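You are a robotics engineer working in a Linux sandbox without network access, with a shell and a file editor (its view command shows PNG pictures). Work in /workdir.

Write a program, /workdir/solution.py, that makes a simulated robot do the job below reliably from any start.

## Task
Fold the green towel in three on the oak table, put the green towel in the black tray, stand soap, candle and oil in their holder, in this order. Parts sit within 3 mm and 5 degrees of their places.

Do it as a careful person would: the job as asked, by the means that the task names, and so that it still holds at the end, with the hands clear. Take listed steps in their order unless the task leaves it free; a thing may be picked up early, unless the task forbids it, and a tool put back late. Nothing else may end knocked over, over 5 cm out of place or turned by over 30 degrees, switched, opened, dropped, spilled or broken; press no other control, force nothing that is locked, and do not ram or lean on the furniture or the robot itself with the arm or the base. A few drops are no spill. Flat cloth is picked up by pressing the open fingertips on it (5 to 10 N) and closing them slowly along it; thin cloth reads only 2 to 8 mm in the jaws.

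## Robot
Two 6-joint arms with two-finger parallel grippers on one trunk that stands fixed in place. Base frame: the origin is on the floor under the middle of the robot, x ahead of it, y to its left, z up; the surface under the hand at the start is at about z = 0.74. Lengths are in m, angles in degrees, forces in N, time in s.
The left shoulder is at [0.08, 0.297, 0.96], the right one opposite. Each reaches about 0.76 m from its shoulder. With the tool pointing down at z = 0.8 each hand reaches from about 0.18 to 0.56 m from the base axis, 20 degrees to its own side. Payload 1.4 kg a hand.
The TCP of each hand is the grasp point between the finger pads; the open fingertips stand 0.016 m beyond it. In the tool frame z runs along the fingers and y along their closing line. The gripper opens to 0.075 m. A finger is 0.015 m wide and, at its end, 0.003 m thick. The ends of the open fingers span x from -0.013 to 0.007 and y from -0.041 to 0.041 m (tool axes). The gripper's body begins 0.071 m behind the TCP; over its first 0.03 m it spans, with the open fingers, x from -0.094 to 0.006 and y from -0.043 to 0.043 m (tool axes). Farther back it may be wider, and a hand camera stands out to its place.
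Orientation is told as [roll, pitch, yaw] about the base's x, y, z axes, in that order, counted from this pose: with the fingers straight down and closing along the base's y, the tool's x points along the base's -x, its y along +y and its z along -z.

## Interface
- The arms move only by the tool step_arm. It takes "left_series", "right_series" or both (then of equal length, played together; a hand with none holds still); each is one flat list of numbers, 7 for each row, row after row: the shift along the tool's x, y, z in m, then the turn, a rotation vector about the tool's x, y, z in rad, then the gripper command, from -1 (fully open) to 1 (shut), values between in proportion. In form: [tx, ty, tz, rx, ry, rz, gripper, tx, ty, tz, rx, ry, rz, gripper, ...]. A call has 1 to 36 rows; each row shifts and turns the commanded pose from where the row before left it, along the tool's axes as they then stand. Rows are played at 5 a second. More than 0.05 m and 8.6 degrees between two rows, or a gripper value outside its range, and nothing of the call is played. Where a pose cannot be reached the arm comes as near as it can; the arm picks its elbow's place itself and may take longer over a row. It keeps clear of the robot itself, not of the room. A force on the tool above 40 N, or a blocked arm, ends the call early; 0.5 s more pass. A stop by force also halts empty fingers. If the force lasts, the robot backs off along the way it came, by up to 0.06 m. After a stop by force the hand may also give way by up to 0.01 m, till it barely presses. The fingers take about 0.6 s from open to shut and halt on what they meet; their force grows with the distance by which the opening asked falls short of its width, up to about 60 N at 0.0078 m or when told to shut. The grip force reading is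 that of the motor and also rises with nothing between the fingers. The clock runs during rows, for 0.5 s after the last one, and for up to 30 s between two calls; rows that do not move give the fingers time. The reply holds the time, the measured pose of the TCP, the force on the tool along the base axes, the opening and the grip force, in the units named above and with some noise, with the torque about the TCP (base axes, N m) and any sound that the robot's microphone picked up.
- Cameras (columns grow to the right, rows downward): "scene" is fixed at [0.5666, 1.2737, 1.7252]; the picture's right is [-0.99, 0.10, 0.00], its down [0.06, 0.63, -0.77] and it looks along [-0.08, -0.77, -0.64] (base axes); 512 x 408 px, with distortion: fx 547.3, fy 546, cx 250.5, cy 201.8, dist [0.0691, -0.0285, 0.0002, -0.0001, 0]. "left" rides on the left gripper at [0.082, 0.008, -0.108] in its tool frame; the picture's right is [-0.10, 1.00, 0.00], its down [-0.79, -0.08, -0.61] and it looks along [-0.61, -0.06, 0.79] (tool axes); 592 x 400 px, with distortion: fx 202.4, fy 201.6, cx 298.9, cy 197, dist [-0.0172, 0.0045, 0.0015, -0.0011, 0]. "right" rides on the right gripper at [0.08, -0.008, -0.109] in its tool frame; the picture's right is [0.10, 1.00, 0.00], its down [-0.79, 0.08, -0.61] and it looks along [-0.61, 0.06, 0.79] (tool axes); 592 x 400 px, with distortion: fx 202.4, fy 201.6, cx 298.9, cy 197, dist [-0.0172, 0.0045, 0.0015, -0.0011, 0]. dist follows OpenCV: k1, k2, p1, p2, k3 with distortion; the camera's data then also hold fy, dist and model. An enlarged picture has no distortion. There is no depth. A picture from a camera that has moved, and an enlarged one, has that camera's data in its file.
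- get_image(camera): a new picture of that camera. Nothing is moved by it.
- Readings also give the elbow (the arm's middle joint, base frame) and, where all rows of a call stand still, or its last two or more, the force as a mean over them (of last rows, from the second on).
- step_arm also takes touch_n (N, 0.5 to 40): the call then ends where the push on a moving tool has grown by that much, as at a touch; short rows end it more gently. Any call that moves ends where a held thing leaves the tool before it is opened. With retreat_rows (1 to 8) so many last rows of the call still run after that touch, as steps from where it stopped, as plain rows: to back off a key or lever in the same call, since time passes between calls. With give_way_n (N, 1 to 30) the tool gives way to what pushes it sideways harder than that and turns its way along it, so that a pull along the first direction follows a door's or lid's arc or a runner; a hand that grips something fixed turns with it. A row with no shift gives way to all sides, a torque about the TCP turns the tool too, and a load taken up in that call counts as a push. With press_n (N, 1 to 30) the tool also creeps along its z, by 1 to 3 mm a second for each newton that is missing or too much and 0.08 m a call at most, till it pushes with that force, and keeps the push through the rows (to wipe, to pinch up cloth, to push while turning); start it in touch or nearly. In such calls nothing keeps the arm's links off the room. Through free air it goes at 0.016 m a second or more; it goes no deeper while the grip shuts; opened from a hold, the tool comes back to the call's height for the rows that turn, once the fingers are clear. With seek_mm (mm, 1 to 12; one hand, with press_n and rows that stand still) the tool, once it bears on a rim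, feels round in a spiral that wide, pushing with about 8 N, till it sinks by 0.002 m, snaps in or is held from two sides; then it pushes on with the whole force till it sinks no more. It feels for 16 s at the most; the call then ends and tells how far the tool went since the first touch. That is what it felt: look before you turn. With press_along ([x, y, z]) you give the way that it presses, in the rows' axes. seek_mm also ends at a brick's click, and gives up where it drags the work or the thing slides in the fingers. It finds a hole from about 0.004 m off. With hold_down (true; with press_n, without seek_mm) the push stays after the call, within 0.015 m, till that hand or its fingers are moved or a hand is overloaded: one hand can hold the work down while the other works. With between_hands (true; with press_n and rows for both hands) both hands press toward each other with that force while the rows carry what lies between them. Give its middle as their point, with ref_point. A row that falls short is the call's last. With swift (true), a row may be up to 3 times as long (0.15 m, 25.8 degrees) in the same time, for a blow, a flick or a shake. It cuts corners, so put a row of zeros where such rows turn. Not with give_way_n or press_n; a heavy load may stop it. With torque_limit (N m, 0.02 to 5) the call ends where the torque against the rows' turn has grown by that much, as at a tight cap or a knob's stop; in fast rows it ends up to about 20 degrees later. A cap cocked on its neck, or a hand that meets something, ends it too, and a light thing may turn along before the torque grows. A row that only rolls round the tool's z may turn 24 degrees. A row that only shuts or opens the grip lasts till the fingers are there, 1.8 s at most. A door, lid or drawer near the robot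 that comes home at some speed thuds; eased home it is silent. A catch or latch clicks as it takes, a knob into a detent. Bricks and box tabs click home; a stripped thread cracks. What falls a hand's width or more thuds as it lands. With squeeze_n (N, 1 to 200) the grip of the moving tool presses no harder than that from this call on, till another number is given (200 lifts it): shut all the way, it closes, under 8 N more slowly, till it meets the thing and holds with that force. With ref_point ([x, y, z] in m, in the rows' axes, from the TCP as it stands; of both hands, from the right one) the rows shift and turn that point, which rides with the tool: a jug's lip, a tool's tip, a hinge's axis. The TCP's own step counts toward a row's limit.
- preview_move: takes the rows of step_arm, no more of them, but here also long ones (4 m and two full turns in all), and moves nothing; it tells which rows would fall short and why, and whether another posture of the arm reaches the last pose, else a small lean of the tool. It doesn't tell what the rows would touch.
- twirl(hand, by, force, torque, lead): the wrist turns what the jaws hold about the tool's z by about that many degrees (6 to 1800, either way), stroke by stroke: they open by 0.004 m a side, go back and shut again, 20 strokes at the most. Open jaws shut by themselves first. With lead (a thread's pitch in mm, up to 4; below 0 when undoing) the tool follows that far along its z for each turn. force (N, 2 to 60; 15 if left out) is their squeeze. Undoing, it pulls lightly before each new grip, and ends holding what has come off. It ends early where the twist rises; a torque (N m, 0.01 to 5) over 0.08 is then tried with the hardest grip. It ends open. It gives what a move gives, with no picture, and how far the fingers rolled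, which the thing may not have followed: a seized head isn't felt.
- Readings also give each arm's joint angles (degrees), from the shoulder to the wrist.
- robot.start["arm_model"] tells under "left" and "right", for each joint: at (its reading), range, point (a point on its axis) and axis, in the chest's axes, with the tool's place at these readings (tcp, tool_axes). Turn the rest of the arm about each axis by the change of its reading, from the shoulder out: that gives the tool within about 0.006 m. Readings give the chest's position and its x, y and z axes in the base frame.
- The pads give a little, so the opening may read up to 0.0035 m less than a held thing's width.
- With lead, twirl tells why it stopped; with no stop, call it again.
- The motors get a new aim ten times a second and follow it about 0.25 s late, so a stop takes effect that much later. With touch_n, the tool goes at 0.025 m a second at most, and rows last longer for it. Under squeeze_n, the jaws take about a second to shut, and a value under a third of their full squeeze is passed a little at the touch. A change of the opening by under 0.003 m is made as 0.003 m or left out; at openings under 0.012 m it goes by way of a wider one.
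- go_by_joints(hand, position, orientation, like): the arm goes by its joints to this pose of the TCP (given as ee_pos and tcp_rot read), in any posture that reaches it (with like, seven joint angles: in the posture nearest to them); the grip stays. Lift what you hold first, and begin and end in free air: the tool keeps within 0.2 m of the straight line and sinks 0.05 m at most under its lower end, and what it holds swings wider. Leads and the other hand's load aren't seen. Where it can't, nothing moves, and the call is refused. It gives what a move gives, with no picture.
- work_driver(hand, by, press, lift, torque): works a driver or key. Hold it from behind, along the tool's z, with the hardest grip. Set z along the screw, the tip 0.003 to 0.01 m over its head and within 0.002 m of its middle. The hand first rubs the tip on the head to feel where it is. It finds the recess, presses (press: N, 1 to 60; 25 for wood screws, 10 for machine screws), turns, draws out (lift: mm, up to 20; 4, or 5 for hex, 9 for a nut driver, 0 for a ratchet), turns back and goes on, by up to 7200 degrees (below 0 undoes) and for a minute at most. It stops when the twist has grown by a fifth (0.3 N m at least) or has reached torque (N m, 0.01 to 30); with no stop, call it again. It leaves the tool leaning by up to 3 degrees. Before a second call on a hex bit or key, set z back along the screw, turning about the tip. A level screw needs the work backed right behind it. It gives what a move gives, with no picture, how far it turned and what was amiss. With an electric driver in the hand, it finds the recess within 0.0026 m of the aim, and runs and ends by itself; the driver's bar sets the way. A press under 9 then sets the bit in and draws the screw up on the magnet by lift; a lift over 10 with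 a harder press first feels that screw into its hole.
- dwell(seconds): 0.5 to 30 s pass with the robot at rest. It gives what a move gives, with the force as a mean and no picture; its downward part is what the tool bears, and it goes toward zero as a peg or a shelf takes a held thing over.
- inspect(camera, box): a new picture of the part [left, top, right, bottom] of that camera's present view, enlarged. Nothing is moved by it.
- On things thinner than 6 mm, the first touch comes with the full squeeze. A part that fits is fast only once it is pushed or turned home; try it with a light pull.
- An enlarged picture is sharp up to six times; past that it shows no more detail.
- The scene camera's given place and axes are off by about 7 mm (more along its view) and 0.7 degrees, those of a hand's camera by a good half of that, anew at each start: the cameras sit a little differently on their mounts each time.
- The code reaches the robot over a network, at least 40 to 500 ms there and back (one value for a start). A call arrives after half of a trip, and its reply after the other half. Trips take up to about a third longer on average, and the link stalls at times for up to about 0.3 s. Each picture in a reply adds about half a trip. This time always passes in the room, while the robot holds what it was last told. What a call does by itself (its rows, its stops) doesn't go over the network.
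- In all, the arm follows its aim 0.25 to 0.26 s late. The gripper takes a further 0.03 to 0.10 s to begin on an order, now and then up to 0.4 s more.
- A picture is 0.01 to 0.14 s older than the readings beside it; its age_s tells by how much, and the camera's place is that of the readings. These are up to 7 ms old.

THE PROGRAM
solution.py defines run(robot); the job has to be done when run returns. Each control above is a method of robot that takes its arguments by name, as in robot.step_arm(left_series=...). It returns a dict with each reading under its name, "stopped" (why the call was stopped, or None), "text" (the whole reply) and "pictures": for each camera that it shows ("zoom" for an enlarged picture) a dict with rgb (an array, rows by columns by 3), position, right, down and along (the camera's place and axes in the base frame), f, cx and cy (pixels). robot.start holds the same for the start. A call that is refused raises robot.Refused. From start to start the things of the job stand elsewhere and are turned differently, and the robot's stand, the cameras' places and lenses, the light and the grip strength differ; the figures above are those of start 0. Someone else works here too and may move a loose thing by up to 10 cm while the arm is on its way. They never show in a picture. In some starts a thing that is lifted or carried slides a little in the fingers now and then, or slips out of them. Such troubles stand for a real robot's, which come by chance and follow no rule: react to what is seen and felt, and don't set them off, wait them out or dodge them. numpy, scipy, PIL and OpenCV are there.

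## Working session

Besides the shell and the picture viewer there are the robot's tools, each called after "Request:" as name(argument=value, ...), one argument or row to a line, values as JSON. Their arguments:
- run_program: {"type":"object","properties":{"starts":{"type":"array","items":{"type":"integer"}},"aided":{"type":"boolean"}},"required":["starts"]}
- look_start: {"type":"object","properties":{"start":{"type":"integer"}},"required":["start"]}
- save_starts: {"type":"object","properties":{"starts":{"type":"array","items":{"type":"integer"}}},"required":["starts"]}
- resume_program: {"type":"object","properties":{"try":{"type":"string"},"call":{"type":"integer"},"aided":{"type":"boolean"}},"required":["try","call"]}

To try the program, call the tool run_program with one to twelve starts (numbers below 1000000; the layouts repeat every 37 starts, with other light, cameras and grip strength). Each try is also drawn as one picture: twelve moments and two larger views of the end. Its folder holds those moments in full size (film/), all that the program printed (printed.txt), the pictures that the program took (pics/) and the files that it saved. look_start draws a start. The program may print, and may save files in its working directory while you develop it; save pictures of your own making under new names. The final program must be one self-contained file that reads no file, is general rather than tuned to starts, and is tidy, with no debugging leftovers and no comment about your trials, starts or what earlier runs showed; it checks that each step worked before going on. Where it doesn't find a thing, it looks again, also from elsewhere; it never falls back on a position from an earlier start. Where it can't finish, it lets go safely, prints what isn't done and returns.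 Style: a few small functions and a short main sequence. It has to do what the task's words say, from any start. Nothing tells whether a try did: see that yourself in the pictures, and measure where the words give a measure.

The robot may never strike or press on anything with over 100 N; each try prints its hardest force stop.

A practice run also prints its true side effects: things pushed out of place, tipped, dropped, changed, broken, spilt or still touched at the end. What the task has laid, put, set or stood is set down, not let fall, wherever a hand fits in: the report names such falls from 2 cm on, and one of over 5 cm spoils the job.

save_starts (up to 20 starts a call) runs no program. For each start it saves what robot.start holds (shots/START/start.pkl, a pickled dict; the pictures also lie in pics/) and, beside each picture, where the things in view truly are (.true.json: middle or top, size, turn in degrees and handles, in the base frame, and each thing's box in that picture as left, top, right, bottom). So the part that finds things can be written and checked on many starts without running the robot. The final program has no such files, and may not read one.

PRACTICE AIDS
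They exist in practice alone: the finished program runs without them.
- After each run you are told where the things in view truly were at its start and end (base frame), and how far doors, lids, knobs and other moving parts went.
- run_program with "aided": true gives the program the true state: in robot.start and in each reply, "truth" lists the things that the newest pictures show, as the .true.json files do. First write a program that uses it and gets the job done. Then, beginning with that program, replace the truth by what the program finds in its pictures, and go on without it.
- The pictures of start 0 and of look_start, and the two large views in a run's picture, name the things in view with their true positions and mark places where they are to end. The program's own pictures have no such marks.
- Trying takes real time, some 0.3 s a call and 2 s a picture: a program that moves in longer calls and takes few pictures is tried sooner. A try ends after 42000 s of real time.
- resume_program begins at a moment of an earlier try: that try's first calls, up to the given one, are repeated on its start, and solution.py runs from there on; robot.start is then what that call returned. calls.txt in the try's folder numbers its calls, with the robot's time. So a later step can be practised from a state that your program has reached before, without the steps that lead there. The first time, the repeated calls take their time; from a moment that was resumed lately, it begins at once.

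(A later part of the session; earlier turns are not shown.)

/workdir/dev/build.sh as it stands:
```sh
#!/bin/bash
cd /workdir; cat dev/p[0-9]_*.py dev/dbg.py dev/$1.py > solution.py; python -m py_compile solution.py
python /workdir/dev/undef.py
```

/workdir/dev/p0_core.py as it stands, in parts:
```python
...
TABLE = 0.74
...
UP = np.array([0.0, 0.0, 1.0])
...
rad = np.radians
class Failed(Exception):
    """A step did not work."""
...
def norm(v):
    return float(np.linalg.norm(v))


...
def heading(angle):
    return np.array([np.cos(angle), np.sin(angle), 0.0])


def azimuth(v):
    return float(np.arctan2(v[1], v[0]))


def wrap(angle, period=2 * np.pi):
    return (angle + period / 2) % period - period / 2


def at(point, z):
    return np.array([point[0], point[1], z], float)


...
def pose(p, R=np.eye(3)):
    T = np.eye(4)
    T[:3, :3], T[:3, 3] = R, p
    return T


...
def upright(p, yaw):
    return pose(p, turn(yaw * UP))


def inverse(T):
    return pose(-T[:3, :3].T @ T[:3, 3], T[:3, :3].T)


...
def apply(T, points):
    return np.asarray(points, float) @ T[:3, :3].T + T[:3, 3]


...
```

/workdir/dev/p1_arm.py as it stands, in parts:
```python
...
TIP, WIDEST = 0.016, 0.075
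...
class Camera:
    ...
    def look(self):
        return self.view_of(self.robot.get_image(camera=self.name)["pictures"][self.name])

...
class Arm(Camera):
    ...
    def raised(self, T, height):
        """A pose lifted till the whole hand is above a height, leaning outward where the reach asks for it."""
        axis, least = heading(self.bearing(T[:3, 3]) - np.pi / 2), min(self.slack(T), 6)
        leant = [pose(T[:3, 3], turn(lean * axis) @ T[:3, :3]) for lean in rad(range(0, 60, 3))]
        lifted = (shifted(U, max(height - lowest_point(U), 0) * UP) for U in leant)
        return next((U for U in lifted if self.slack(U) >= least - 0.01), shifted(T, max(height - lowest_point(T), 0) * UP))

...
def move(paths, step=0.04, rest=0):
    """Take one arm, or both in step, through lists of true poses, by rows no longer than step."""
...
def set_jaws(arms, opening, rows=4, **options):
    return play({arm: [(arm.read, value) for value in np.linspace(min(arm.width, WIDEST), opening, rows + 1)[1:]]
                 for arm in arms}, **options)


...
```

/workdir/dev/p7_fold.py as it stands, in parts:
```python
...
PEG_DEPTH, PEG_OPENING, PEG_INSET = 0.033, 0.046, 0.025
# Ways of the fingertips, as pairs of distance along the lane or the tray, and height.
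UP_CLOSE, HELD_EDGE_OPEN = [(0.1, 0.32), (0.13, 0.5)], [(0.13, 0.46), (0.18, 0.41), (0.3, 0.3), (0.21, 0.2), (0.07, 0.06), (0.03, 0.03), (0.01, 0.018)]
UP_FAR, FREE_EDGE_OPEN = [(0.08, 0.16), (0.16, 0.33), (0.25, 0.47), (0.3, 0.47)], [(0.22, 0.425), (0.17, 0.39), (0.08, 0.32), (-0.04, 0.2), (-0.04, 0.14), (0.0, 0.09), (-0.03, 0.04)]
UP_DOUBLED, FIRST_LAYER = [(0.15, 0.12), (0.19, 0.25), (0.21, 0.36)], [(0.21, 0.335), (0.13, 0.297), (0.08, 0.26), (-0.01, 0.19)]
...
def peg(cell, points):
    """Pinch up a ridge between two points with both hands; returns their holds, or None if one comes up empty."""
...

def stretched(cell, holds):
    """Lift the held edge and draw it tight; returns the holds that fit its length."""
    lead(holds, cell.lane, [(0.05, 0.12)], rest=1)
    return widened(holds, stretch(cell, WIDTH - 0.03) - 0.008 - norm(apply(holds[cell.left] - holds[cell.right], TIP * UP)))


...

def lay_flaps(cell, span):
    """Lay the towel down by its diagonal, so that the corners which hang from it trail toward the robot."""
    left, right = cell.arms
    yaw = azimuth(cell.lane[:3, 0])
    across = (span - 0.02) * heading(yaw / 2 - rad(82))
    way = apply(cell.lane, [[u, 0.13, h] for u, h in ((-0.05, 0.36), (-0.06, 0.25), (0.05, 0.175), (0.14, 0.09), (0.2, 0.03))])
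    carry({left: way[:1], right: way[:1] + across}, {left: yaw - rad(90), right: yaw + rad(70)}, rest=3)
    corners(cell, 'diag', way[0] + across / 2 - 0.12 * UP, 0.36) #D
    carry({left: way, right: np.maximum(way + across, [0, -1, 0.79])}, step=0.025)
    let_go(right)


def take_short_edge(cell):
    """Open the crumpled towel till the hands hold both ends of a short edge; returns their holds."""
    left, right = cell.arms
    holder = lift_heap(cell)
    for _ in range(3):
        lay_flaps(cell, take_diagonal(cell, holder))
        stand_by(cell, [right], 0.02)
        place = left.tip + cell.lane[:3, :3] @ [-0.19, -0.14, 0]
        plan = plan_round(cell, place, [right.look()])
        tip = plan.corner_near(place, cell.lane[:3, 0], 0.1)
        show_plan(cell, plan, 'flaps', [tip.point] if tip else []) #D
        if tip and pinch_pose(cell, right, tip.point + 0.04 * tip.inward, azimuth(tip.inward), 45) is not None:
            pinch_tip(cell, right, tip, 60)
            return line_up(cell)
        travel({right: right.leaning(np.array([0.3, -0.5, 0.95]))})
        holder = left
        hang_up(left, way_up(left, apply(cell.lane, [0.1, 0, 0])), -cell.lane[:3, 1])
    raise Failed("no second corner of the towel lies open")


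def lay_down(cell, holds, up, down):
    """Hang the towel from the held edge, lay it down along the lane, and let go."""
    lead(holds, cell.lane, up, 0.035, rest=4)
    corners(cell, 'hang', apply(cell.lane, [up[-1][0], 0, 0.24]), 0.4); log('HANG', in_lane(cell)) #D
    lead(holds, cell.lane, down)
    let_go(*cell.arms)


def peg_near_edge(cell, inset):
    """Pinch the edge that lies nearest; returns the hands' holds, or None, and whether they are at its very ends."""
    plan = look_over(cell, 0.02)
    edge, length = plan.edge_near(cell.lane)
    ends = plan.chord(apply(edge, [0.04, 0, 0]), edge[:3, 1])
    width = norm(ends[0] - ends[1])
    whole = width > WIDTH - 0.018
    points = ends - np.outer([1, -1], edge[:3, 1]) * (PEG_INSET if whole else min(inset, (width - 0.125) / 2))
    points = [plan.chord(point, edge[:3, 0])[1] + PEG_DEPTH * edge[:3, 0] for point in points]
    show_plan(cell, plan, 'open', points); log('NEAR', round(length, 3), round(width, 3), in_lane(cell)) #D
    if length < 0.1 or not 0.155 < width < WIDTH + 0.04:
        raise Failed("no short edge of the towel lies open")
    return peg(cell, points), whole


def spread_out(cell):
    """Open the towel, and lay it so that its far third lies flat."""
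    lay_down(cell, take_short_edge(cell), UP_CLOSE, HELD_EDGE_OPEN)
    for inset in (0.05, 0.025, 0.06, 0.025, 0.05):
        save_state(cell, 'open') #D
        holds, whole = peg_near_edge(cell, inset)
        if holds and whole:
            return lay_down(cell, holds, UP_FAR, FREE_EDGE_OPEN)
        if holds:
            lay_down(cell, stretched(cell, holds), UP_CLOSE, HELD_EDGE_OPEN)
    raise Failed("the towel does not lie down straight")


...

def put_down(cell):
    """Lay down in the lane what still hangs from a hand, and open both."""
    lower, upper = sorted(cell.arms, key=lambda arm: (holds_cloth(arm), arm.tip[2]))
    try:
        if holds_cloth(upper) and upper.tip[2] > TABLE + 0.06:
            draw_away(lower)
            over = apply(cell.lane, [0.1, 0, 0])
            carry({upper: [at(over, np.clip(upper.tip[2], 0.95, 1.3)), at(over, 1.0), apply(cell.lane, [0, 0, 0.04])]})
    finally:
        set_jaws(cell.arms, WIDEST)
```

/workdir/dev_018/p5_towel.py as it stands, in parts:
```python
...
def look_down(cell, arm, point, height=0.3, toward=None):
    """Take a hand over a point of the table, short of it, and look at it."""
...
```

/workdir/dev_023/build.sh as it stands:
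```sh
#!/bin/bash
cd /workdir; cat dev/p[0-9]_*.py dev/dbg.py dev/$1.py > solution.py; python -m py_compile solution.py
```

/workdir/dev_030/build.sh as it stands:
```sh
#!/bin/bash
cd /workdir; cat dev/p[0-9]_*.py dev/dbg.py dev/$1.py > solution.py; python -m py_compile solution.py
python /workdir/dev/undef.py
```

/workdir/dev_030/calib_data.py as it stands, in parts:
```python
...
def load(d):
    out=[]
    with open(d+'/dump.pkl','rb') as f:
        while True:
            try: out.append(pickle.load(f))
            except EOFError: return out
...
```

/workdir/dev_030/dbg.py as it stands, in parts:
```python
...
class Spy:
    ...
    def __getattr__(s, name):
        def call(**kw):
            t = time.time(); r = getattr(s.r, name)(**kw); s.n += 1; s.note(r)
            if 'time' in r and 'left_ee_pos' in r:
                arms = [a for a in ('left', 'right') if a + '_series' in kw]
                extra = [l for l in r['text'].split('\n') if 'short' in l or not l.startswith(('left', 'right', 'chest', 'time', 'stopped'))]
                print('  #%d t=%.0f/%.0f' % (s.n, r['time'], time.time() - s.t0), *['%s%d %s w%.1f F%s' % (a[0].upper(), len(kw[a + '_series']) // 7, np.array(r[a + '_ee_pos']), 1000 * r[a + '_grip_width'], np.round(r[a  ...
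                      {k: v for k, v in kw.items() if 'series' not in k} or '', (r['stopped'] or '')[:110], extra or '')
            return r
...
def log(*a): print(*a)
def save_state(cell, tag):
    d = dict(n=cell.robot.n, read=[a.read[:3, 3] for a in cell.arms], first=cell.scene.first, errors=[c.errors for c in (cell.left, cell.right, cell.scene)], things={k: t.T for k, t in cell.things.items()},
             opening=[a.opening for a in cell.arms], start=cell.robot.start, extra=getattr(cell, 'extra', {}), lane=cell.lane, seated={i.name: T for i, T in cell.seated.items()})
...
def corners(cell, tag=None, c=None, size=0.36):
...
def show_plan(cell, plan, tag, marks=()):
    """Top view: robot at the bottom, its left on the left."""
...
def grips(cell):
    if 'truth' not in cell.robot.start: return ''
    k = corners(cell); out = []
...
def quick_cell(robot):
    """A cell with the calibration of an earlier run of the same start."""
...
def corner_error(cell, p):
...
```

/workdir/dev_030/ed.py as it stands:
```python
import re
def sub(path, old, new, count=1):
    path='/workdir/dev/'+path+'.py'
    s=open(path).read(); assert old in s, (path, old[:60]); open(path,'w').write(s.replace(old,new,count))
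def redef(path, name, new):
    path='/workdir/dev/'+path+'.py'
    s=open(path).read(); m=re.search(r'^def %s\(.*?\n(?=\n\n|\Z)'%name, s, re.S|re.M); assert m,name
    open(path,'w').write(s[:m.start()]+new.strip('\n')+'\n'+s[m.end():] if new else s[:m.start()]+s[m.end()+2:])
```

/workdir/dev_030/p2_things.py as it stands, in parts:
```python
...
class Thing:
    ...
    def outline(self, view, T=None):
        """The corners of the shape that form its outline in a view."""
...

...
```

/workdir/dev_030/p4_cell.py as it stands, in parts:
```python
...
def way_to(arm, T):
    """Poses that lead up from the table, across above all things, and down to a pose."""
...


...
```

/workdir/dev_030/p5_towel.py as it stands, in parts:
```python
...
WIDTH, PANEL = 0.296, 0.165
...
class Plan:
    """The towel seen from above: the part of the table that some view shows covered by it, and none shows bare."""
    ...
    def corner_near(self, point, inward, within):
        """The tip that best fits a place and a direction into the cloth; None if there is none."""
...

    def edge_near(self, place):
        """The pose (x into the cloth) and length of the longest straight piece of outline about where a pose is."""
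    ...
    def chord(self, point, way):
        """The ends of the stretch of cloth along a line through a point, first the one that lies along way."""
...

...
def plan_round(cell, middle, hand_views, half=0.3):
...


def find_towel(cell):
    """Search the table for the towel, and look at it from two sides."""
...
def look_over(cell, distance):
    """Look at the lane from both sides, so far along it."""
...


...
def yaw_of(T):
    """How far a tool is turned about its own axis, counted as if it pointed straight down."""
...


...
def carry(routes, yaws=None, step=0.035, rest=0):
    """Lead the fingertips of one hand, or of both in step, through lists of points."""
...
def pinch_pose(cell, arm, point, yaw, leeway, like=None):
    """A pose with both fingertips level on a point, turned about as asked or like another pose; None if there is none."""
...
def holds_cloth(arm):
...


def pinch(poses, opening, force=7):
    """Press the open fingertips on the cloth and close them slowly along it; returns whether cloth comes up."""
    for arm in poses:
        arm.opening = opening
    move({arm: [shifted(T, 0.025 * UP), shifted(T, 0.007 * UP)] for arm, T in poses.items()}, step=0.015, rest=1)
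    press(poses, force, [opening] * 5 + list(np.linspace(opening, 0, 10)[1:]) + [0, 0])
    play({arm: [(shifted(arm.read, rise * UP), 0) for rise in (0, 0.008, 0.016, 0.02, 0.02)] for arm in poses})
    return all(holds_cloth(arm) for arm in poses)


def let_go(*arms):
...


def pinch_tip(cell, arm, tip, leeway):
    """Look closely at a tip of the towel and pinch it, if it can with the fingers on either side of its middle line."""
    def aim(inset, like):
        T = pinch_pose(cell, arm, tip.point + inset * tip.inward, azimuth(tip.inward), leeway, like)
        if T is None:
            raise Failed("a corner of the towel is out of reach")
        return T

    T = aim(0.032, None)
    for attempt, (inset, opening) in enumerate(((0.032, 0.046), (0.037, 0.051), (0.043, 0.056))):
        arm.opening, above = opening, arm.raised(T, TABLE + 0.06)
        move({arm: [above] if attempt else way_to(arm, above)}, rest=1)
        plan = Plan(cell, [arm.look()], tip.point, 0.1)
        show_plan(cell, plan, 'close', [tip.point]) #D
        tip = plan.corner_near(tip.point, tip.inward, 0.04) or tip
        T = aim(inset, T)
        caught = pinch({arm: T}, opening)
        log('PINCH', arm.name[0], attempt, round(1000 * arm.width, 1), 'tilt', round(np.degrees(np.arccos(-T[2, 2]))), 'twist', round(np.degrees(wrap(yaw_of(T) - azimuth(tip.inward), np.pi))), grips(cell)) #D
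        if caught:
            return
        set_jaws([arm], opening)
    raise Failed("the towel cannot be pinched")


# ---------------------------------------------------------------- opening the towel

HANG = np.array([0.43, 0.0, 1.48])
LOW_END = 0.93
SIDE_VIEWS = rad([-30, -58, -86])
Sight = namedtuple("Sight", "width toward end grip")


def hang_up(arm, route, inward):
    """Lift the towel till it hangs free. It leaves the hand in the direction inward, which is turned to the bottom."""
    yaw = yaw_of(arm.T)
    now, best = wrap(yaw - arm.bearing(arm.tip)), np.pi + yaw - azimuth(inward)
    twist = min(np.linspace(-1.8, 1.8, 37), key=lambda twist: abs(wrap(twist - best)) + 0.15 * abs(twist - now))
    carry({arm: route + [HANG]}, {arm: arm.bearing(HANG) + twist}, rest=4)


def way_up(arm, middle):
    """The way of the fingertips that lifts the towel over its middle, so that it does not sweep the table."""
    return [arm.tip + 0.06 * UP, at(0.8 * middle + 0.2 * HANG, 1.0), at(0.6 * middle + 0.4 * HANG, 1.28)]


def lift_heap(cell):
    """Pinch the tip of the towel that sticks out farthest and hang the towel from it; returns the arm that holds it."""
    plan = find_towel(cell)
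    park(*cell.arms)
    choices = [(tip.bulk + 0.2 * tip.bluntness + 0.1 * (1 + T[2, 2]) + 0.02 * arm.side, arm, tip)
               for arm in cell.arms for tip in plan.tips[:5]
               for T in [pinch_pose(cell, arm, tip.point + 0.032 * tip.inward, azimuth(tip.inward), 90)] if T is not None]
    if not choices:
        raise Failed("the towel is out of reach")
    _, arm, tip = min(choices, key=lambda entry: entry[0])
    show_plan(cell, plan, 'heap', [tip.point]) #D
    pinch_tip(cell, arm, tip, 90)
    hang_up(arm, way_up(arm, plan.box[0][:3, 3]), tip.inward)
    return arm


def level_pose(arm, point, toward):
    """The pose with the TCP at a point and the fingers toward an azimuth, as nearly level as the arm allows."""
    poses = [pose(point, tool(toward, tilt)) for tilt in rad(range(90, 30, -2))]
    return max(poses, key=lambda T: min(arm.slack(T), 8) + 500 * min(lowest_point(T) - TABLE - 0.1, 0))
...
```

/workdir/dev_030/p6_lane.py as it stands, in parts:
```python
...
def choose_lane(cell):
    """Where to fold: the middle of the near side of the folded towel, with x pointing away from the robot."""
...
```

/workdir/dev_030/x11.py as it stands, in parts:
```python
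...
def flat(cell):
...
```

View /workdir/tmp/a.png

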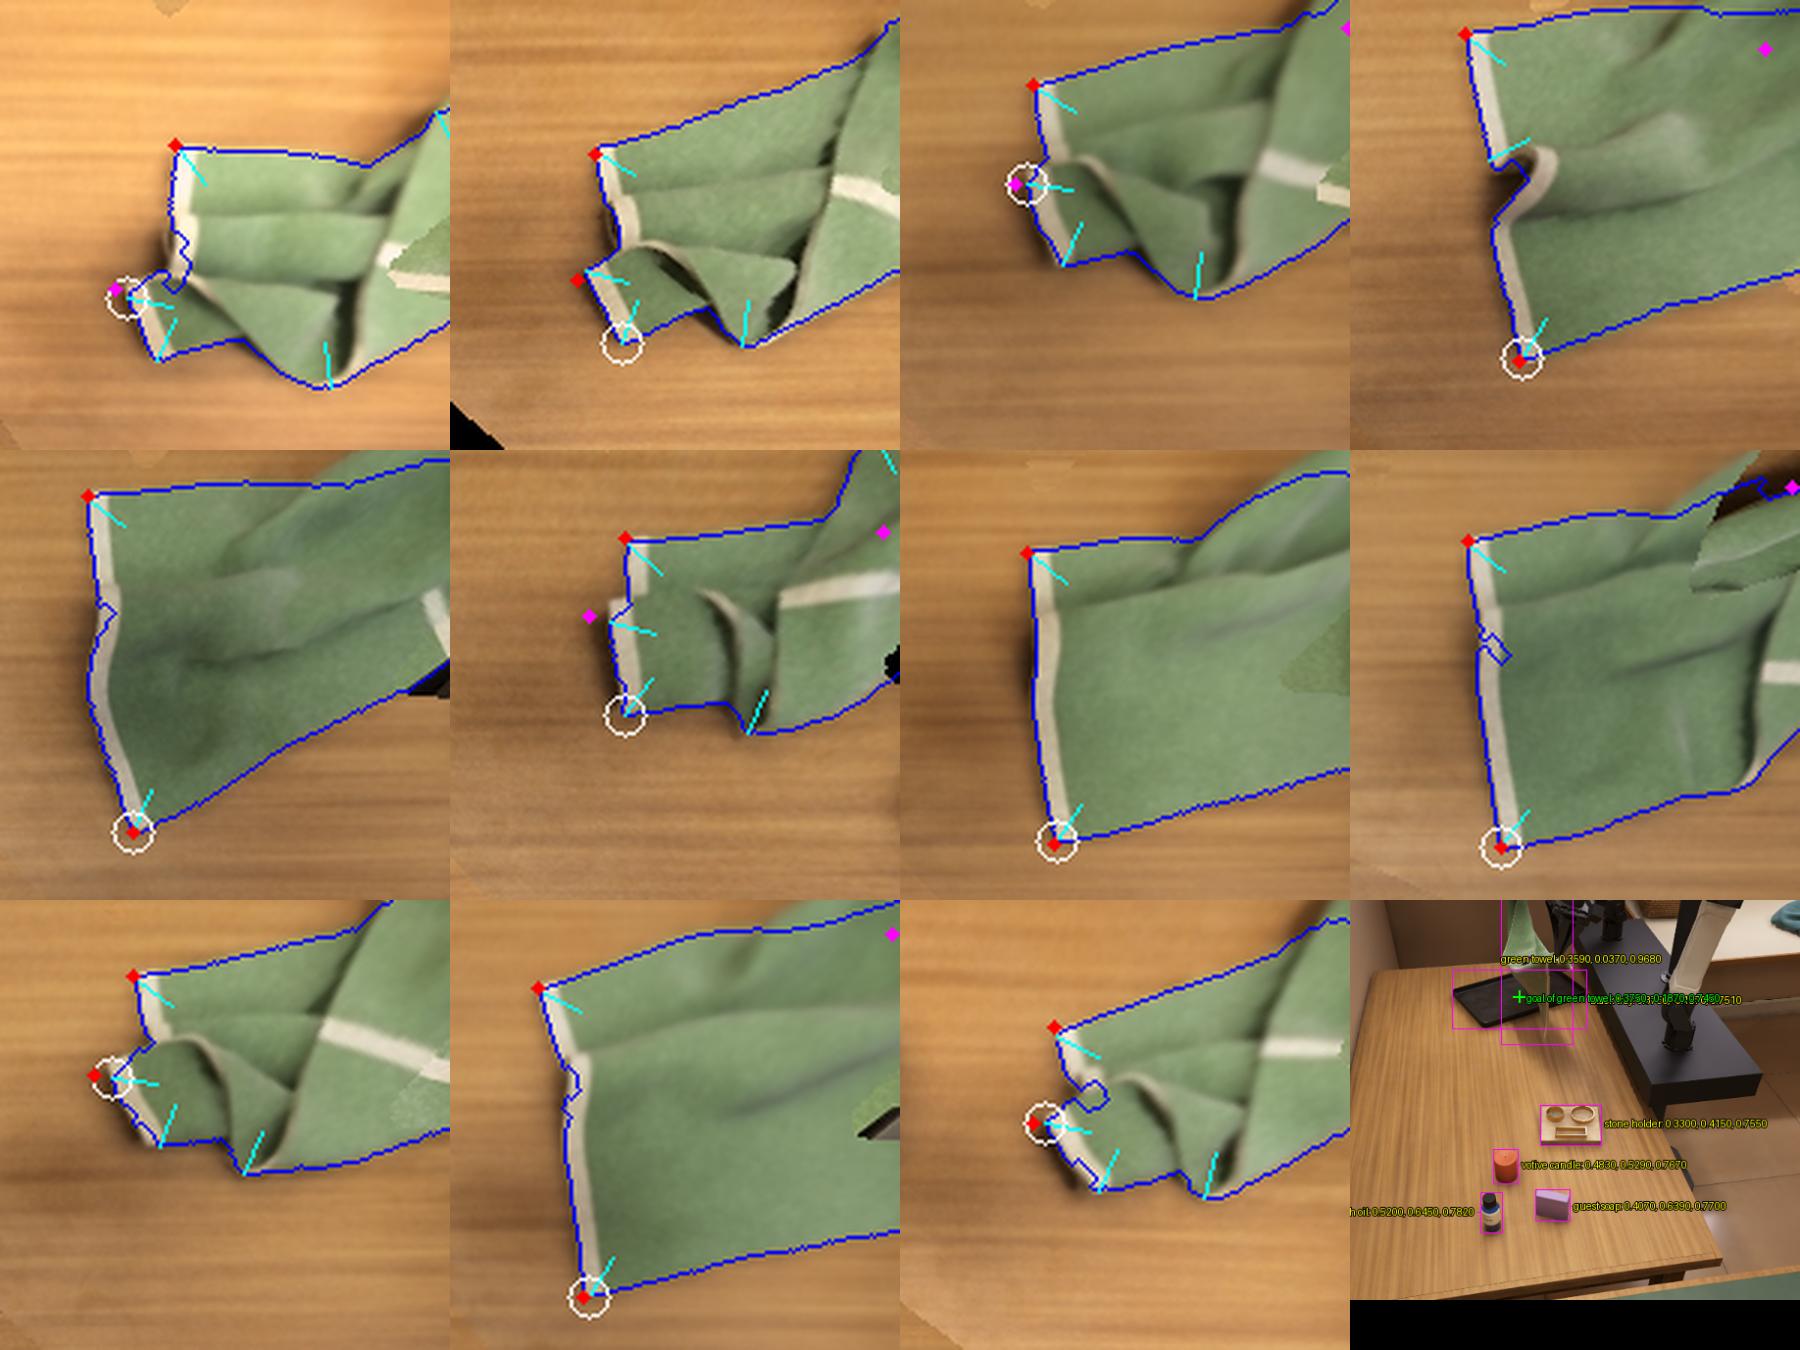

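```bash
cd /workdir/dev
python - <<'E'
from ed import *
s=open('p5_towel.py').read()
i=s.index('# ---------------------------------------------------------------- opening the towel')
stretch=re.search(r'^def stretch\(.*?\n(?=\n\n|\Z)', s, re.S|re.M)[0]
s=s[:i]+stretch+'''

# ---------------------------------------------------------------- opening the towel

def best_tip(cell, arm, tips, flaw, leeway):
    """The tip with the least flaw among those that a hand can pinch."""
    for tip in sorted(tips, key=flaw):
        if pinch_pose(cell, arm, tip.point + 0.036 * tip.inward, azimuth(tip.inward), leeway) is not None:
            return tip
    raise Failed("no corner of the towel is within reach")


def draw_out(cell):
    """Draw the heap out by a tip at its right; returns where its other end trails, and the hand's twist to the cloth."""
    arm, plan = cell.right, find_towel(cell)
    tip = best_tip(cell, arm, plan.tips, lambda tip: tip.bulk + 0.2 * tip.bluntness + 0.5 * tip.point[1], 90)
    end = plan.outline[np.argmax(np.linalg.norm(plan.outline - tip.point, axis=1))]
    show_plan(cell, plan, 'heap', [tip.point]) #D
    pinch_tip(cell, arm, tip, 0, 90)
    twist, away = yaw_of(arm.T) - azimuth(tip.inward), heading(np.clip(azimuth(tip.point - end), -rad(100), -rad(65)))
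    route = [arm.tip + 0.05 * UP, at(end, TABLE + 0.2) + 0.3 * away, at(end, TABLE + 0.22) + 0.45 * away]
    carry({arm: route}, {arm: azimuth(-away) + twist}, step=0.025)
    return end + 0.06 * away, twist


def pinch_corner(cell, plan):
    """With the left hand, pinch a square corner at the trailing end; returns the hand's twist to the cloth."""
    def flaw(tip):
        return abs(tip.bluntness - 0.28) + abs(tip.bulk - 0.265) - 0.3 * tip.point[0]

    tip = best_tip(cell, cell.left, [tip for tip in plan.tips if norm(tip.point - cell.right.tip) > 0.33], flaw, 60)
    show_plan(cell, plan, 'trail', [tip.point]); log('TIPS', [(round(t.bluntness, 2), round(t.bulk, 2), round(norm(t.point - cell.right.tip), 2)) for t in sorted(plan.tips, key=flaw)[:3]], corner_error(cell, tip.point)) #D
    toward = azimuth(cell.right.tip - tip.point)
    pinch_tip(cell, cell.left, tip, np.clip(wrap(toward - azimuth(tip.inward)), -rad(40), rad(40)), 60)
    return yaw_of(cell.left.T) - toward


def lay_aslant(cell, twists):
    """Hang the towel from a line that rises to the right, and lay its lower end down in the lane."""
    def both(points):
        return {cell.left: points, cell.right: np.array(points) + span * (np.cos(rad(35)) * -end[:3, 1] + np.sin(rad(35)) * UP)}

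    end = upright(apply(cell.lane, [0.17, 0.1, 0]), rad(20))
    way = apply(end, [[-0.22, 0, 0.29], [-0.25, 0, 0.23], [-0.15, 0, 0.16], [-0.06, 0, 0.085], [0, 0, 0.03]])
    yaws = {arm: azimuth(-arm.side * end[:3, 1]) + twist for arm, twist in zip(cell.arms, twists)}
    span = norm(cell.left.tip - cell.right.tip) - 0.01
    carry({arm: [arm.tip + 0.08 * UP, *route] for arm, route in both(way[:1]).items()}, yaws, rest=2)
    span = stretch(cell, 0.53) - 0.02
    corners(cell, 'diag', way[0] + [0.05, -0.15, 0], 0.36) #D
    carry(both(way), yaws, step=0.025)
    let_go(cell.left)


def short_edge_near(plan, place):
    """The pose (x into the cloth) of a short edge that lies flat with both its corners; None if there is none."""
    edge, length = plan.edge_near(place)
    ends = np.array([apply(inverse(edge), plan.chord(apply(edge, [depth, 0, 0]), edge[:3, 1]))[:, 1] for depth in (0.035, 0.08)])
    log('EDGE', round(length, 3), round(np.degrees(azimuth(edge[:3, 0]))), ends.ravel()) #D
    if length > 0.2 and abs(np.ptp(ends[0]) - WIDTH) < 0.02 and np.all(np.abs(ends[1]) > np.abs(ends[0]) - 0.015):
        return edge @ pose([0, ends[0].mean(), 0])
    return None


def open_short_edge(cell):
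    """Open the crumpled towel till one of its short edges lies flat in the lane; returns the pose of that edge."""
    middle, twist = draw_out(cell)
    plan = plan_round(cell, middle, [look_down(cell.left, middle, 0.25)])
    for _ in range(4):
        lay_aslant(cell, (pinch_corner(cell, plan), twist))
        middle = apply(cell.lane, [0.1, 0, 0])
        plan = plan_round(cell, middle, [look_down(cell.left, middle, 0.25)])
        edge = short_edge_near(plan, upright(middle, -rad(25)))
        show_plan(cell, plan, 'flaps') #D
        if edge is not None:
            carry({cell.right: [at(cell.right.tip, TABLE + 0.08) + [0, -0.08, 0]]})
            let_go(cell.right)
            return edge
    raise Failed("no short edge of the towel lies down flat")
'''
open('p5_towel.py','w').write(s)
redef('p5_towel','pinch_tip','''
def pinch_tip(cell, arm, tip, twist, leeway):
    """Look closely at a tip of the towel, and pinch up a ridge that is turned by twist from its middle line."""
    def aim(inset, like):
        T = pinch_pose(cell, arm, tip.point + inset * tip.inward, azimuth(tip.inward) + twist, leeway, like)
        if T is None:
            raise Failed("a corner of the towel is out of reach")
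        return T

    T = aim(0.036, None)
    for attempt, (inset, opening) in enumerate(((0.034, 0.046), (0.039, 0.051), (0.045, 0.056))):
        arm.opening, above = opening, arm.raised(T, TABLE + 0.06)
        move({arm: [above] if attempt else way_to(arm, above)}, rest=1)
        plan = Plan(cell, [arm.look()], tip.point, 0.1)
        show_plan(cell, plan, 'close', [tip.point]) #D
        tip = plan.corner_near(tip.point, tip.inward, 0.04) or tip
        T = aim(inset + 0.01 * abs(twist), T)
        caught = pinch({arm: T}, opening)
        log('PINCH', arm.name[0], attempt, round(1000 * arm.width, 1), 'tilt', round(np.degrees(np.arccos(-T[2, 2]))), 'twist', round(np.degrees(wrap(yaw_of(T) - azimuth(tip.inward), np.pi))), grips(cell)) #D
        if caught:
            return
        set_jaws([arm], opening)
    raise Failed("the towel cannot be pinched")
''')
sub('p5_towel','    return all(holds_cloth(arm) for arm in poses)\n','    return all(arm.width > 0.0017 for arm in poses)\n')
for n in ('stretched','line_up','lay_flaps','take_short_edge','peg_near_edge'): redef('p7_fold',n,'')
sub('p7_fold','UP_CLOSE, HELD_EDGE_OPEN = [(0.1, 0.32), (0.13, 0.5)], [(0.13, 0.46), (0.18, 0.41), (0.3, 0.3), (0.21, 0.2), (0.07, 0.06), (0.03, 0.03), (0.01, 0.018)]\n','')
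redef('p7_fold','spread_out','''
def peg_short_edge(cell, edge):
    """Pinch both ends of a short edge; returns the hands' holds."""
    for _ in range(3):
        plan = look_over(cell, 0.08)
        edge = short_edge_near(plan, edge)
        if edge is None:
            show_plan(cell, plan, 'open') #D
            break
        points = apply(edge, [[0.035, side * (WIDTH / 2 - PEG_INSET), 0] for side in (1, -1)])
        points = [plan.chord(point, edge[:3, 0])[1] + PEG_DEPTH * edge[:3, 0] for point in points]
        show_plan(cell, plan, 'open', points) #D
        holds = peg(cell, points)
        if holds:
            return holds
    raise Failed("the short edge of the towel cannot be pinched")
''')
sub('p7_fold','''    spread_out(cell)
''','''    edge = open_short_edge(cell)
    cell.extra['edge'] = edge; save_state(cell, 'open') #D
    lay_down(cell, peg_short_edge(cell, edge), UP_FAR, FREE_EDGE_OPEN)
''')
redef('p7_fold','put_down','''
def put_down(cell):
    """Lower what still hangs from the hands onto the table, and open both."""
    holders = [arm for arm in cell.arms if holds_cloth(arm) and arm.tip[2] > TABLE + 0.07]
    try:
        if holders:
            shift = at(apply(cell.lane, [0.1, 0, 0]) - np.mean([arm.tip for arm in holders], axis=0), 0)
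            carry({arm: [arm.tip + shift, at(arm.tip + shift, TABLE + 0.06)] for arm in holders})
    finally:
        set_jaws(cell.arms, WIDEST)
''')
sub('dbg',"(r['stopped'] or '')[:110], extra or '')","(r['stopped'] or '')[:110], extra or '', [r[a + '_joint angles'] for a in arms] if 'force on' in (r['stopped'] or '') or 'blocked' in (r['stopped'] or '') or 'short by' in r['text'] else '')")
E
cat > x17.py <<'E'
def experiment(robot):
    cell = quick_cell(robot); cell.lane = choose_lane(cell)
    attempt(do_towel, cell, False)
E
bash build.sh x17; python - <<'E'
import pickle
d=pickle.load(open('/workdir/shots/0/start.pkl','rb')); print([k for k in d]); print(d['arm_model']['left'])
E
```

```text
['stopped', 'text', 'time', 'left_ee_pos', 'left_tcp_rot', 'left_ft_force', 'left_wrist_torque', 'left_grip_width', 'left_grip_force', 'left_joint angles', 'left_elbow', 'right_ee_pos', 'right_tcp_rot', 'right_ft_force', 'right_wrist_torque', 'right_grip_width', 'right_grip_force', 'right_joint angles', 'right_elbow', 'chest position', 'chest axes', 'pictures', 'arm_model']
{'at': [7.82, 2.62, 0.0, 95.14, 82.38, 90.22, 7.8], 'range': [[-148.0, 173.0], [-88.0, 118.0], [0.0, 0.0], [2.0, 175.0], [-88.0, 88.0], [2.0, 178.0], [-118.0, 118.0]], 'point': [[0.06, 0.3, -0.0409], [0.0798, 0.2973, 0.0], [0.0798, 0.2973, 0.0], [0.0918, 0.2956, 0.2637], [0.3403, 0.2615, 0.2901], [0.3792, 0.2562, 0.216], [0.3401, 0.2617, 0.1808]], 'axis': [[0.0, 0.0, -1.0], [0.1361, 0.9907, 0.0], [0.0, 0.0, 0.0], [0.1361, 0.9907, 0.0], [0.1361, 0.9907, 0.0], [0.9907, -0.1361, -0.0024], [0.0019, -0.0042, 1.0]], 'slides': [False, False, False, False, False, False, False], 'tcp': [0.2958, 0.2622, 0.0499], 'tool_axes': [[-1.0, 0.0003, 0.0019], [0.0003, 1.0, 0.0042], [-0.0019, 0.0042, -1.0]]}
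```

Request:
run_program(
  starts=[3,10,12,15,16,24,26,28,29,30,36],
  aided=true,
)

```text
start 3: the program ran to its end; ended at 92 s after 51 calls; force stops 0; side effects: none; picture: runs/032_start3/film.png
truly, at the start (base frame, m): green towel middle [0.495, 0.007, 0.765], its own corners [[0.396, 0.096, 0.749], [0.494, 0.068, 0.743], [0.59, -0.105, 0.757], [0.513, 0.061, 0.745]], 22% lying open; oak table top [0.585, -0.03, 0.74], turned 90.0 degrees; guest tray top [0.56, -0.461, 0.745], turned -98.0 degrees; stone holder middle [0.607, 0.215, 0.755], turned 162.0 degrees; guest soap middle [0.36, 0.471, 0.77], turned -100.0 degrees; votive candle middle [0.47, 0.422, 0.767], turned 140.0 degrees; bath oil middle [0.326, 0.18, 0.782], turned 167.0 degrees
truly, at the end (base frame, m): green towel middle [0.409, -0.051, 0.756], its own corners [[0.282, 0.17, 0.743], [0.379, 0.063, 0.743], [0.545, -0.302, 0.744], [0.467, -0.129, 0.742]], 32% lying open; oak table top [0.585, -0.03, 0.74], turned 90.0 degrees; stone holder middle [0.607, 0.215, 0.755], turned 162.0 degrees; guest soap middle [0.36, 0.471, 0.77], turned -100.0 degrees; votive candle middle [0.47, 0.422, 0.767], turned 140.0 degrees; bath oil middle [0.326, 0.18, 0.782], turned 167.0 degrees; black tray middle [0.56, -0.461, 0.751], turned -98.0 degrees

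start 10: the program ran to its end; ended at 152 s after 77 calls; force stops 0; side effects: none; picture: runs/032_start10/film.png
truly, at the start (base frame, m): green towel middle [0.401, -0.114, 0.768], its own corners [[0.36, 0.003, 0.743], [0.426, -0.079, 0.743], [0.443, -0.258, 0.744], [0.422, -0.063, 0.743]], 20% lying open; oak table top [0.535, -0.08, 0.74], turned 90.0 degrees; guest tray top [0.49, -0.521, 0.745], turned -82.0 degrees; stone holder middle [0.521, 0.131, 0.755], turned 88.0 degrees; guest soap middle [0.563, 0.296, 0.77], turned -6.0 degrees; votive candle middle [0.375, 0.419, 0.767], turned -61.0 degrees; bath oil middle [0.279, 0.32, 0.782], turned -113.0 degrees
truly, at the end (base frame, m): green towel middle [0.438, -0.139, 0.755], its own corners [[0.292, 0.106, 0.751], [0.42, -0.071, 0.742], [0.555, -0.395, 0.765], [0.497, -0.196, 0.742]], 30% lying open; oak table top [0.535, -0.08, 0.74], turned 90.0 degrees; guest tray top [0.49, -0.521, 0.745], turned -82.0 degrees; stone holder middle [0.521, 0.131, 0.755], turned 88.0 degrees; guest soap middle [0.563, 0.296, 0.77], turned -6.0 degrees; votive candle middle [0.375, 0.419, 0.767], turned -61.0 degrees; bath oil middle [0.279, 0.32, 0.782], turned -113.0 degrees; black tray middle [0.49, -0.521, 0.751], turned -82.0 degrees

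start 12: the program ran to its end; ended at 71 s after 34 calls; force stops 0; side effects: none; picture: runs/032_start12/film.png
truly, at the start (base frame, m): green towel middle [0.524, -0.047, 0.769], its own corners [[0.459, 0.063, 0.743], [0.543, -0.007, 0.743], [0.587, -0.179, 0.743], [0.603, -0.001, 0.744]], 19% lying open; oak table top [0.535, -0.08, 0.74], turned 90.0 degrees; guest tray top [0.466, -0.406, 0.745], turned -83.0 degrees; stone holder middle [0.476, 0.332, 0.755], turned -138.0 degrees; guest soap middle [0.291, 0.345, 0.77], turned 80.0 degrees; votive candle middle [0.333, 0.243, 0.767], turned -171.0 degrees; bath oil middle [0.349, 0.348, 0.782], turned 150.0 degrees
truly, at the end (base frame, m): green towel middle [0.426, -0.023, 0.755], its own corners [[0.279, 0.201, 0.743], [0.447, 0.129, 0.743], [0.558, -0.275, 0.758], [0.478, -0.118, 0.743]], 35% lying open; oak table top [0.535, -0.08, 0.74], turned 90.0 degrees; guest tray top [0.466, -0.406, 0.745], turned -83.0 degrees; stone holder middle [0.476, 0.332, 0.755], turned -138.0 degrees; votive candle middle [0.333, 0.243, 0.767], turned -171.0 degrees; black tray middle [0.466, -0.406, 0.751], turned -83.0 degrees

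start 15: the program ran to its end; ended at 83 s after 47 calls; force stops 0; side effects: none; picture: runs/032_start15/film.png
truly, at the start (base frame, m): green towel middle [0.486, 0.015, 0.765], its own corners [[0.394, 0.092, 0.747], [0.473, 0.072, 0.743], [0.604, -0.083, 0.746], [0.472, 0.066, 0.748]], 20% lying open; oak table top [0.585, -0.03, 0.74], turned 90.0 degrees; guest tray top [0.518, -0.371, 0.745], turned -89.0 degrees; stone holder middle [0.476, 0.241, 0.755], turned -175.0 degrees; guest soap middle [0.312, 0.435, 0.77], turned 80.0 degrees; votive candle middle [0.431, 0.357, 0.767], turned 164.0 degrees; bath oil middle [0.523, 0.363, 0.782], turned -167.0 degrees
truly, at the end (base frame, m): green towel middle [0.456, -0.004, 0.757], its own corners [[0.385, 0.238, 0.754], [0.429, 0.158, 0.743], [0.51, -0.223, 0.751], [0.473, -0.113, 0.743]], 30% lying open; oak table top [0.585, -0.03, 0.74], turned 90.0 degrees; stone holder middle [0.476, 0.241, 0.755], turned -175.0 degrees; guest soap middle [0.312, 0.435, 0.77], turned 80.0 degrees; votive candle middle [0.431, 0.357, 0.767], turned 164.0 degrees; bath oil middle [0.523, 0.363, 0.782], turned -167.0 degrees; black tray middle [0.518, -0.371, 0.751], turned -89.0 degrees

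start 16: the program ran to its end; ended at 178 s after 95 calls; force stops 0; side effects: none; picture: runs/032_start16/film.png
truly, at the start (base frame, m): green towel middle [0.402, -0.013, 0.768], its own corners [[0.291, 0.049, 0.747], [0.392, 0.048, 0.742], [0.529, -0.086, 0.743], [0.395, 0.051, 0.764]], 18% lying open; guest tray top [0.415, -0.427, 0.745], turned -93.0 degrees; stone holder middle [0.621, 0.27, 0.755], turned 11.0 degrees; guest soap middle [0.254, 0.446, 0.77], turned -29.0 degrees; votive candle middle [0.433, 0.455, 0.767], turned -173.0 degrees; bath oil middle [0.279, 0.336, 0.782], turned -2.0 degrees
truly, at the end (base frame, m): green towel middle [0.563, -0.207, 0.752], its own corners [[0.316, -0.097, 0.743], [0.577, 0.037, 0.745], [0.668, -0.41, 0.76], [0.582, -0.357, 0.766]], 60% lying open; oak table top [0.485, -0.03, 0.74], turned 90.0 degrees; guest tray top [0.415, -0.427, 0.745], turned -93.0 degrees; stone holder middle [0.621, 0.27, 0.755], turned 11.0 degrees; guest soap middle [0.254, 0.446, 0.77], turned -29.0 degrees; votive candle middle [0.433, 0.455, 0.767], turned -173.0 degrees; bath oil middle [0.279, 0.336, 0.782], turned -2.0 degrees; black tray middle [0.415, -0.427, 0.751], turned -93.0 degrees

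start 24: the program ran to its end; ended at 189 s after 115 calls; force stops 0; side effects: none; picture: runs/032_start24/film.png
truly, at the start (base frame, m): green towel middle [0.46, 0.047, 0.766], its own corners [[0.345, 0.109, 0.748], [0.44, 0.112, 0.743], [0.586, -0.03, 0.743], [0.456, 0.113, 0.747]], 20% lying open; oak table top [0.485, 0.07, 0.74], turned 90.0 degrees; guest tray top [0.352, -0.344, 0.745], turned -95.0 degrees; stone holder middle [0.45, 0.545, 0.755], turned 66.0 degrees; guest soap middle [0.367, 0.377, 0.77], turned -162.0 degrees; votive candle middle [0.289, 0.521, 0.767], turned 123.0 degrees; bath oil middle [0.2, 0.476, 0.782], turned 176.0 degrees; black tray middle [0.352, -0.344, 0.751], turned -95.0 degrees
truly, at the end (base frame, m): green towel middle [0.529, -0.107, 0.759], its own corners [[0.345, -0.083, 0.743], [0.606, 0.037, 0.747], [0.618, -0.114, 0.755], [0.613, -0.17, 0.743]], 35% lying open; oak table top [0.485, 0.07, 0.74], turned 90.0 degrees; guest tray top [0.352, -0.344, 0.745], turned -95.0 degrees; stone holder middle [0.45, 0.545, 0.755], turned 66.0 degrees; guest soap middle [0.367, 0.377, 0.77], turned -162.0 degrees; votive candle middle [0.289, 0.521, 0.767], turned 123.0 degrees; bath oil middle [0.2, 0.476, 0.782], turned 176.0 degrees; black tray middle [0.352, -0.344, 0.751], turned -95.0 degrees

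start 26: the program ran to its end; ended at 75 s after 32 calls; force stops 0; side effects: guest towel is still touched; picture: runs/032_start26/film.png
truly, at the start (base frame, m): green towel middle [0.476, -0.023, 0.763], its own corners [[0.377, 0.067, 0.749], [0.475, 0.031, 0.744], [0.567, -0.144, 0.743], [0.505, 0.032, 0.743]], 25% lying open; oak table top [0.485, -0.03, 0.74], turned 90.0 degrees; guest tray top [0.454, -0.39, 0.745], turned -109.0 degrees; stone holder middle [0.53, 0.456, 0.755], turned 40.0 degrees; guest soap middle [0.304, 0.257, 0.77], turned 95.0 degrees; votive candle middle [0.456, 0.267, 0.767], turned 12.0 degrees; bath oil middle [0.391, 0.318, 0.782], turned 170.0 degrees; black pebble middle [0.309, 0.831, 0.748], turned -93.0 degrees
truly, at the end (base frame, m): green towel middle [0.431, -0.061, 0.758], its own corners [[0.358, 0.211, 0.744], [0.493, 0.01, 0.743], [0.513, -0.221, 0.784], [0.484, -0.195, 0.743]], 31% lying open; oak table top [0.485, -0.03, 0.74], turned 90.0 degrees; guest tray top [0.454, -0.39, 0.745], turned -109.0 degrees; stone holder middle [0.53, 0.456, 0.755], turned 40.0 degrees; guest soap middle [0.304, 0.257, 0.77], turned 95.0 degrees; votive candle middle [0.456, 0.267, 0.767], turned 12.0 degrees; bath oil middle [0.391, 0.318, 0.782], turned 170.0 degrees; black tray middle [0.454, -0.39, 0.751], turned -109.0 degrees

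start 28: the program ran to its end; ended at 65 s after 37 calls; force stops 0; side effects: none; picture: runs/032_start28/film.png
truly, at the start (base frame, m): green towel middle [0.514, -0.077, 0.768], its own corners [[0.439, 0.024, 0.748], [0.53, -0.015, 0.743], [0.614, -0.188, 0.743], [0.525, -0.015, 0.761]], 18% lying open; guest tray top [0.5, -0.436, 0.745], turned -100.0 degrees; stone holder middle [0.47, 0.228, 0.755], turned 43.0 degrees; guest soap middle [0.278, 0.403, 0.77], turned -136.0 degrees; votive candle middle [0.387, 0.372, 0.767], turned -126.0 degrees; bath oil middle [0.314, 0.278, 0.782], turned 146.0 degrees; black tray middle [0.5, -0.436, 0.751], turned -100.0 degrees
truly, at the end (base frame, m): green towel middle [0.436, -0.04, 0.754], its own corners [[0.273, 0.169, 0.747], [0.392, 0.08, 0.742], [0.492, -0.286, 0.743], [0.495, -0.141, 0.754]], 36% lying open; oak table top [0.535, -0.08, 0.74], turned 90.0 degrees; guest tray top [0.5, -0.436, 0.745], turned -100.0 degrees; stone holder middle [0.47, 0.228, 0.755], turned 43.0 degrees; guest soap middle [0.278, 0.403, 0.77], turned -136.0 degrees; votive candle middle [0.387, 0.372, 0.767], turned -126.0 degrees; bath oil middle [0.314, 0.278, 0.782], turned 146.0 degrees; black tray middle [0.5, -0.436, 0.751], turned -100.0 degrees

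start 29: the program ran to its end; ended at 201 s after 129 calls; force stops 0; side effects: none; picture: runs/032_start29/film.png
truly, at the start (base frame, m): green towel middle [0.433, 0.174, 0.769], its own corners [[0.34, 0.258, 0.748], [0.43, 0.236, 0.743], [0.551, 0.085, 0.743], [0.46, 0.244, 0.743]], 18% lying open; oak table top [0.485, 0.17, 0.74], turned 90.0 degrees; guest tray top [0.375, -0.187, 0.745], turned -68.0 degrees; stone holder middle [0.33, 0.415, 0.755], turned -9.0 degrees; guest soap middle [0.407, 0.639, 0.77], turned -24.0 degrees; votive candle middle [0.483, 0.529, 0.767], turned 58.0 degrees; bath oil middle [0.52, 0.645, 0.782], turned 152.0 degrees; black tray middle [0.375, -0.187, 0.751], turned -68.0 degrees
truly, at the end (base frame, m): green towel middle [0.522, 0.047, 0.767], its own corners [[0.388, 0.081, 0.748], [0.54, 0.172, 0.748], [0.576, -0.029, 0.791], [0.468, -0.019, 0.779]], 25% lying open; oak table top [0.485, 0.17, 0.74], turned 90.0 degrees; guest tray top [0.375, -0.187, 0.745], turned -68.0 degrees; stone holder middle [0.33, 0.415, 0.755], turned -9.0 degrees; guest soap middle [0.407, 0.639, 0.77], turned -24.0 degrees; votive candle middle [0.483, 0.529, 0.767], turned 58.0 degrees; bath oil middle [0.52, 0.645, 0.782], turned 152.0 degrees; black tray middle [0.375, -0.187, 0.751], turned -68.0 degrees

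start 30: the program ran to its end; ended at 65 s after 30 calls; force stops 0; side effects: none; picture: runs/032_start30/film.png
truly, at the start (base frame, m): green towel middle [0.492, -0.033, 0.766], its own corners [[0.388, 0.033, 0.751], [0.486, 0.029, 0.743], [0.62, -0.109, 0.743], [0.486, 0.037, 0.743]], 18% lying open; oak table top [0.535, -0.08, 0.74], turned 90.0 degrees; guest tray top [0.413, -0.448, 0.745], turned -85.0 degrees; stone holder middle [0.613, 0.168, 0.755], turned -73.0 degrees; guest soap middle [0.315, 0.2, 0.77], turned -63.0 degrees; votive candle middle [0.312, 0.361, 0.767], turned 130.0 degrees; bath oil middle [0.517, 0.342, 0.782], turned -99.0 degrees; black pebble middle [0.359, 0.781, 0.748], turned -93.0 degrees; red pebble middle [0.445, 0.789, 0.749], turned -95.0 degrees
truly, at the end (base frame, m): green towel middle [0.412, -0.135, 0.755], its own corners [[0.26, -0.009, 0.743], [0.367, 0.106, 0.76], [0.489, -0.319, 0.767], [0.375, -0.212, 0.743]], 36% lying open; oak table top [0.535, -0.08, 0.74], turned 90.0 degrees; guest tray top [0.413, -0.448, 0.745], turned -85.0 degrees; stone holder middle [0.613, 0.168, 0.755], turned -73.0 degrees; guest soap middle [0.315, 0.2, 0.77], turned -63.0 degrees; votive candle middle [0.312, 0.361, 0.767], turned 130.0 degrees; bath oil middle [0.517, 0.342, 0.782], turned -99.0 degrees; black tray middle [0.413, -0.448, 0.751], turned -85.0 degrees

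start 36: the program ran to its end; ended at 72 s after 35 calls; force stops 0; side effects: none; picture: runs/032_start36/film.png
truly, at the start (base frame, m): green towel middle [0.54, 0.005, 0.768], its own corners [[0.471, 0.111, 0.746], [0.547, 0.068, 0.743], [0.608, -0.124, 0.744], [0.574, 0.048, 0.743]], 19% lying open; oak table top [0.535, 0.02, 0.74], turned 90.0 degrees; guest tray top [0.506, -0.349, 0.745], turned -85.0 degrees; stone holder middle [0.546, 0.203, 0.755], turned 82.0 degrees; guest soap middle [0.393, 0.326, 0.77], turned 94.0 degrees; votive candle middle [0.452, 0.396, 0.767], turned 136.0 degrees; bath oil middle [0.634, 0.384, 0.782], turned -65.0 degrees; black pebble middle [0.359, 0.881, 0.748], turned -93.0 degrees; red pebble middle [0.445, 0.889, 0.749], turned -95.0 degrees; black tray middle [0.506, -0.349, 0.751], turned -85.0 degrees
truly, at the end (base frame, m): green towel middle [0.415, -0.035, 0.755], its own corners [[0.292, 0.181, 0.744], [0.383, 0.115, 0.742], [0.528, -0.29, 0.748], [0.447, -0.078, 0.757]], 34% lying open; oak table top [0.535, 0.02, 0.74], turned 90.0 degrees; guest tray top [0.506, -0.349, 0.745], turned -85.0 degrees; stone holder middle [0.546, 0.203, 0.755], turned 82.0 degrees; guest soap middle [0.393, 0.326, 0.77], turned 94.0 degrees; votive candle middle [0.452, 0.396, 0.767], turned 136.0 degrees; bath oil middle [0.634, 0.384, 0.782], turned -65.0 degrees; black tray middle [0.506, -0.349, 0.751], turned -85.0 degrees
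```

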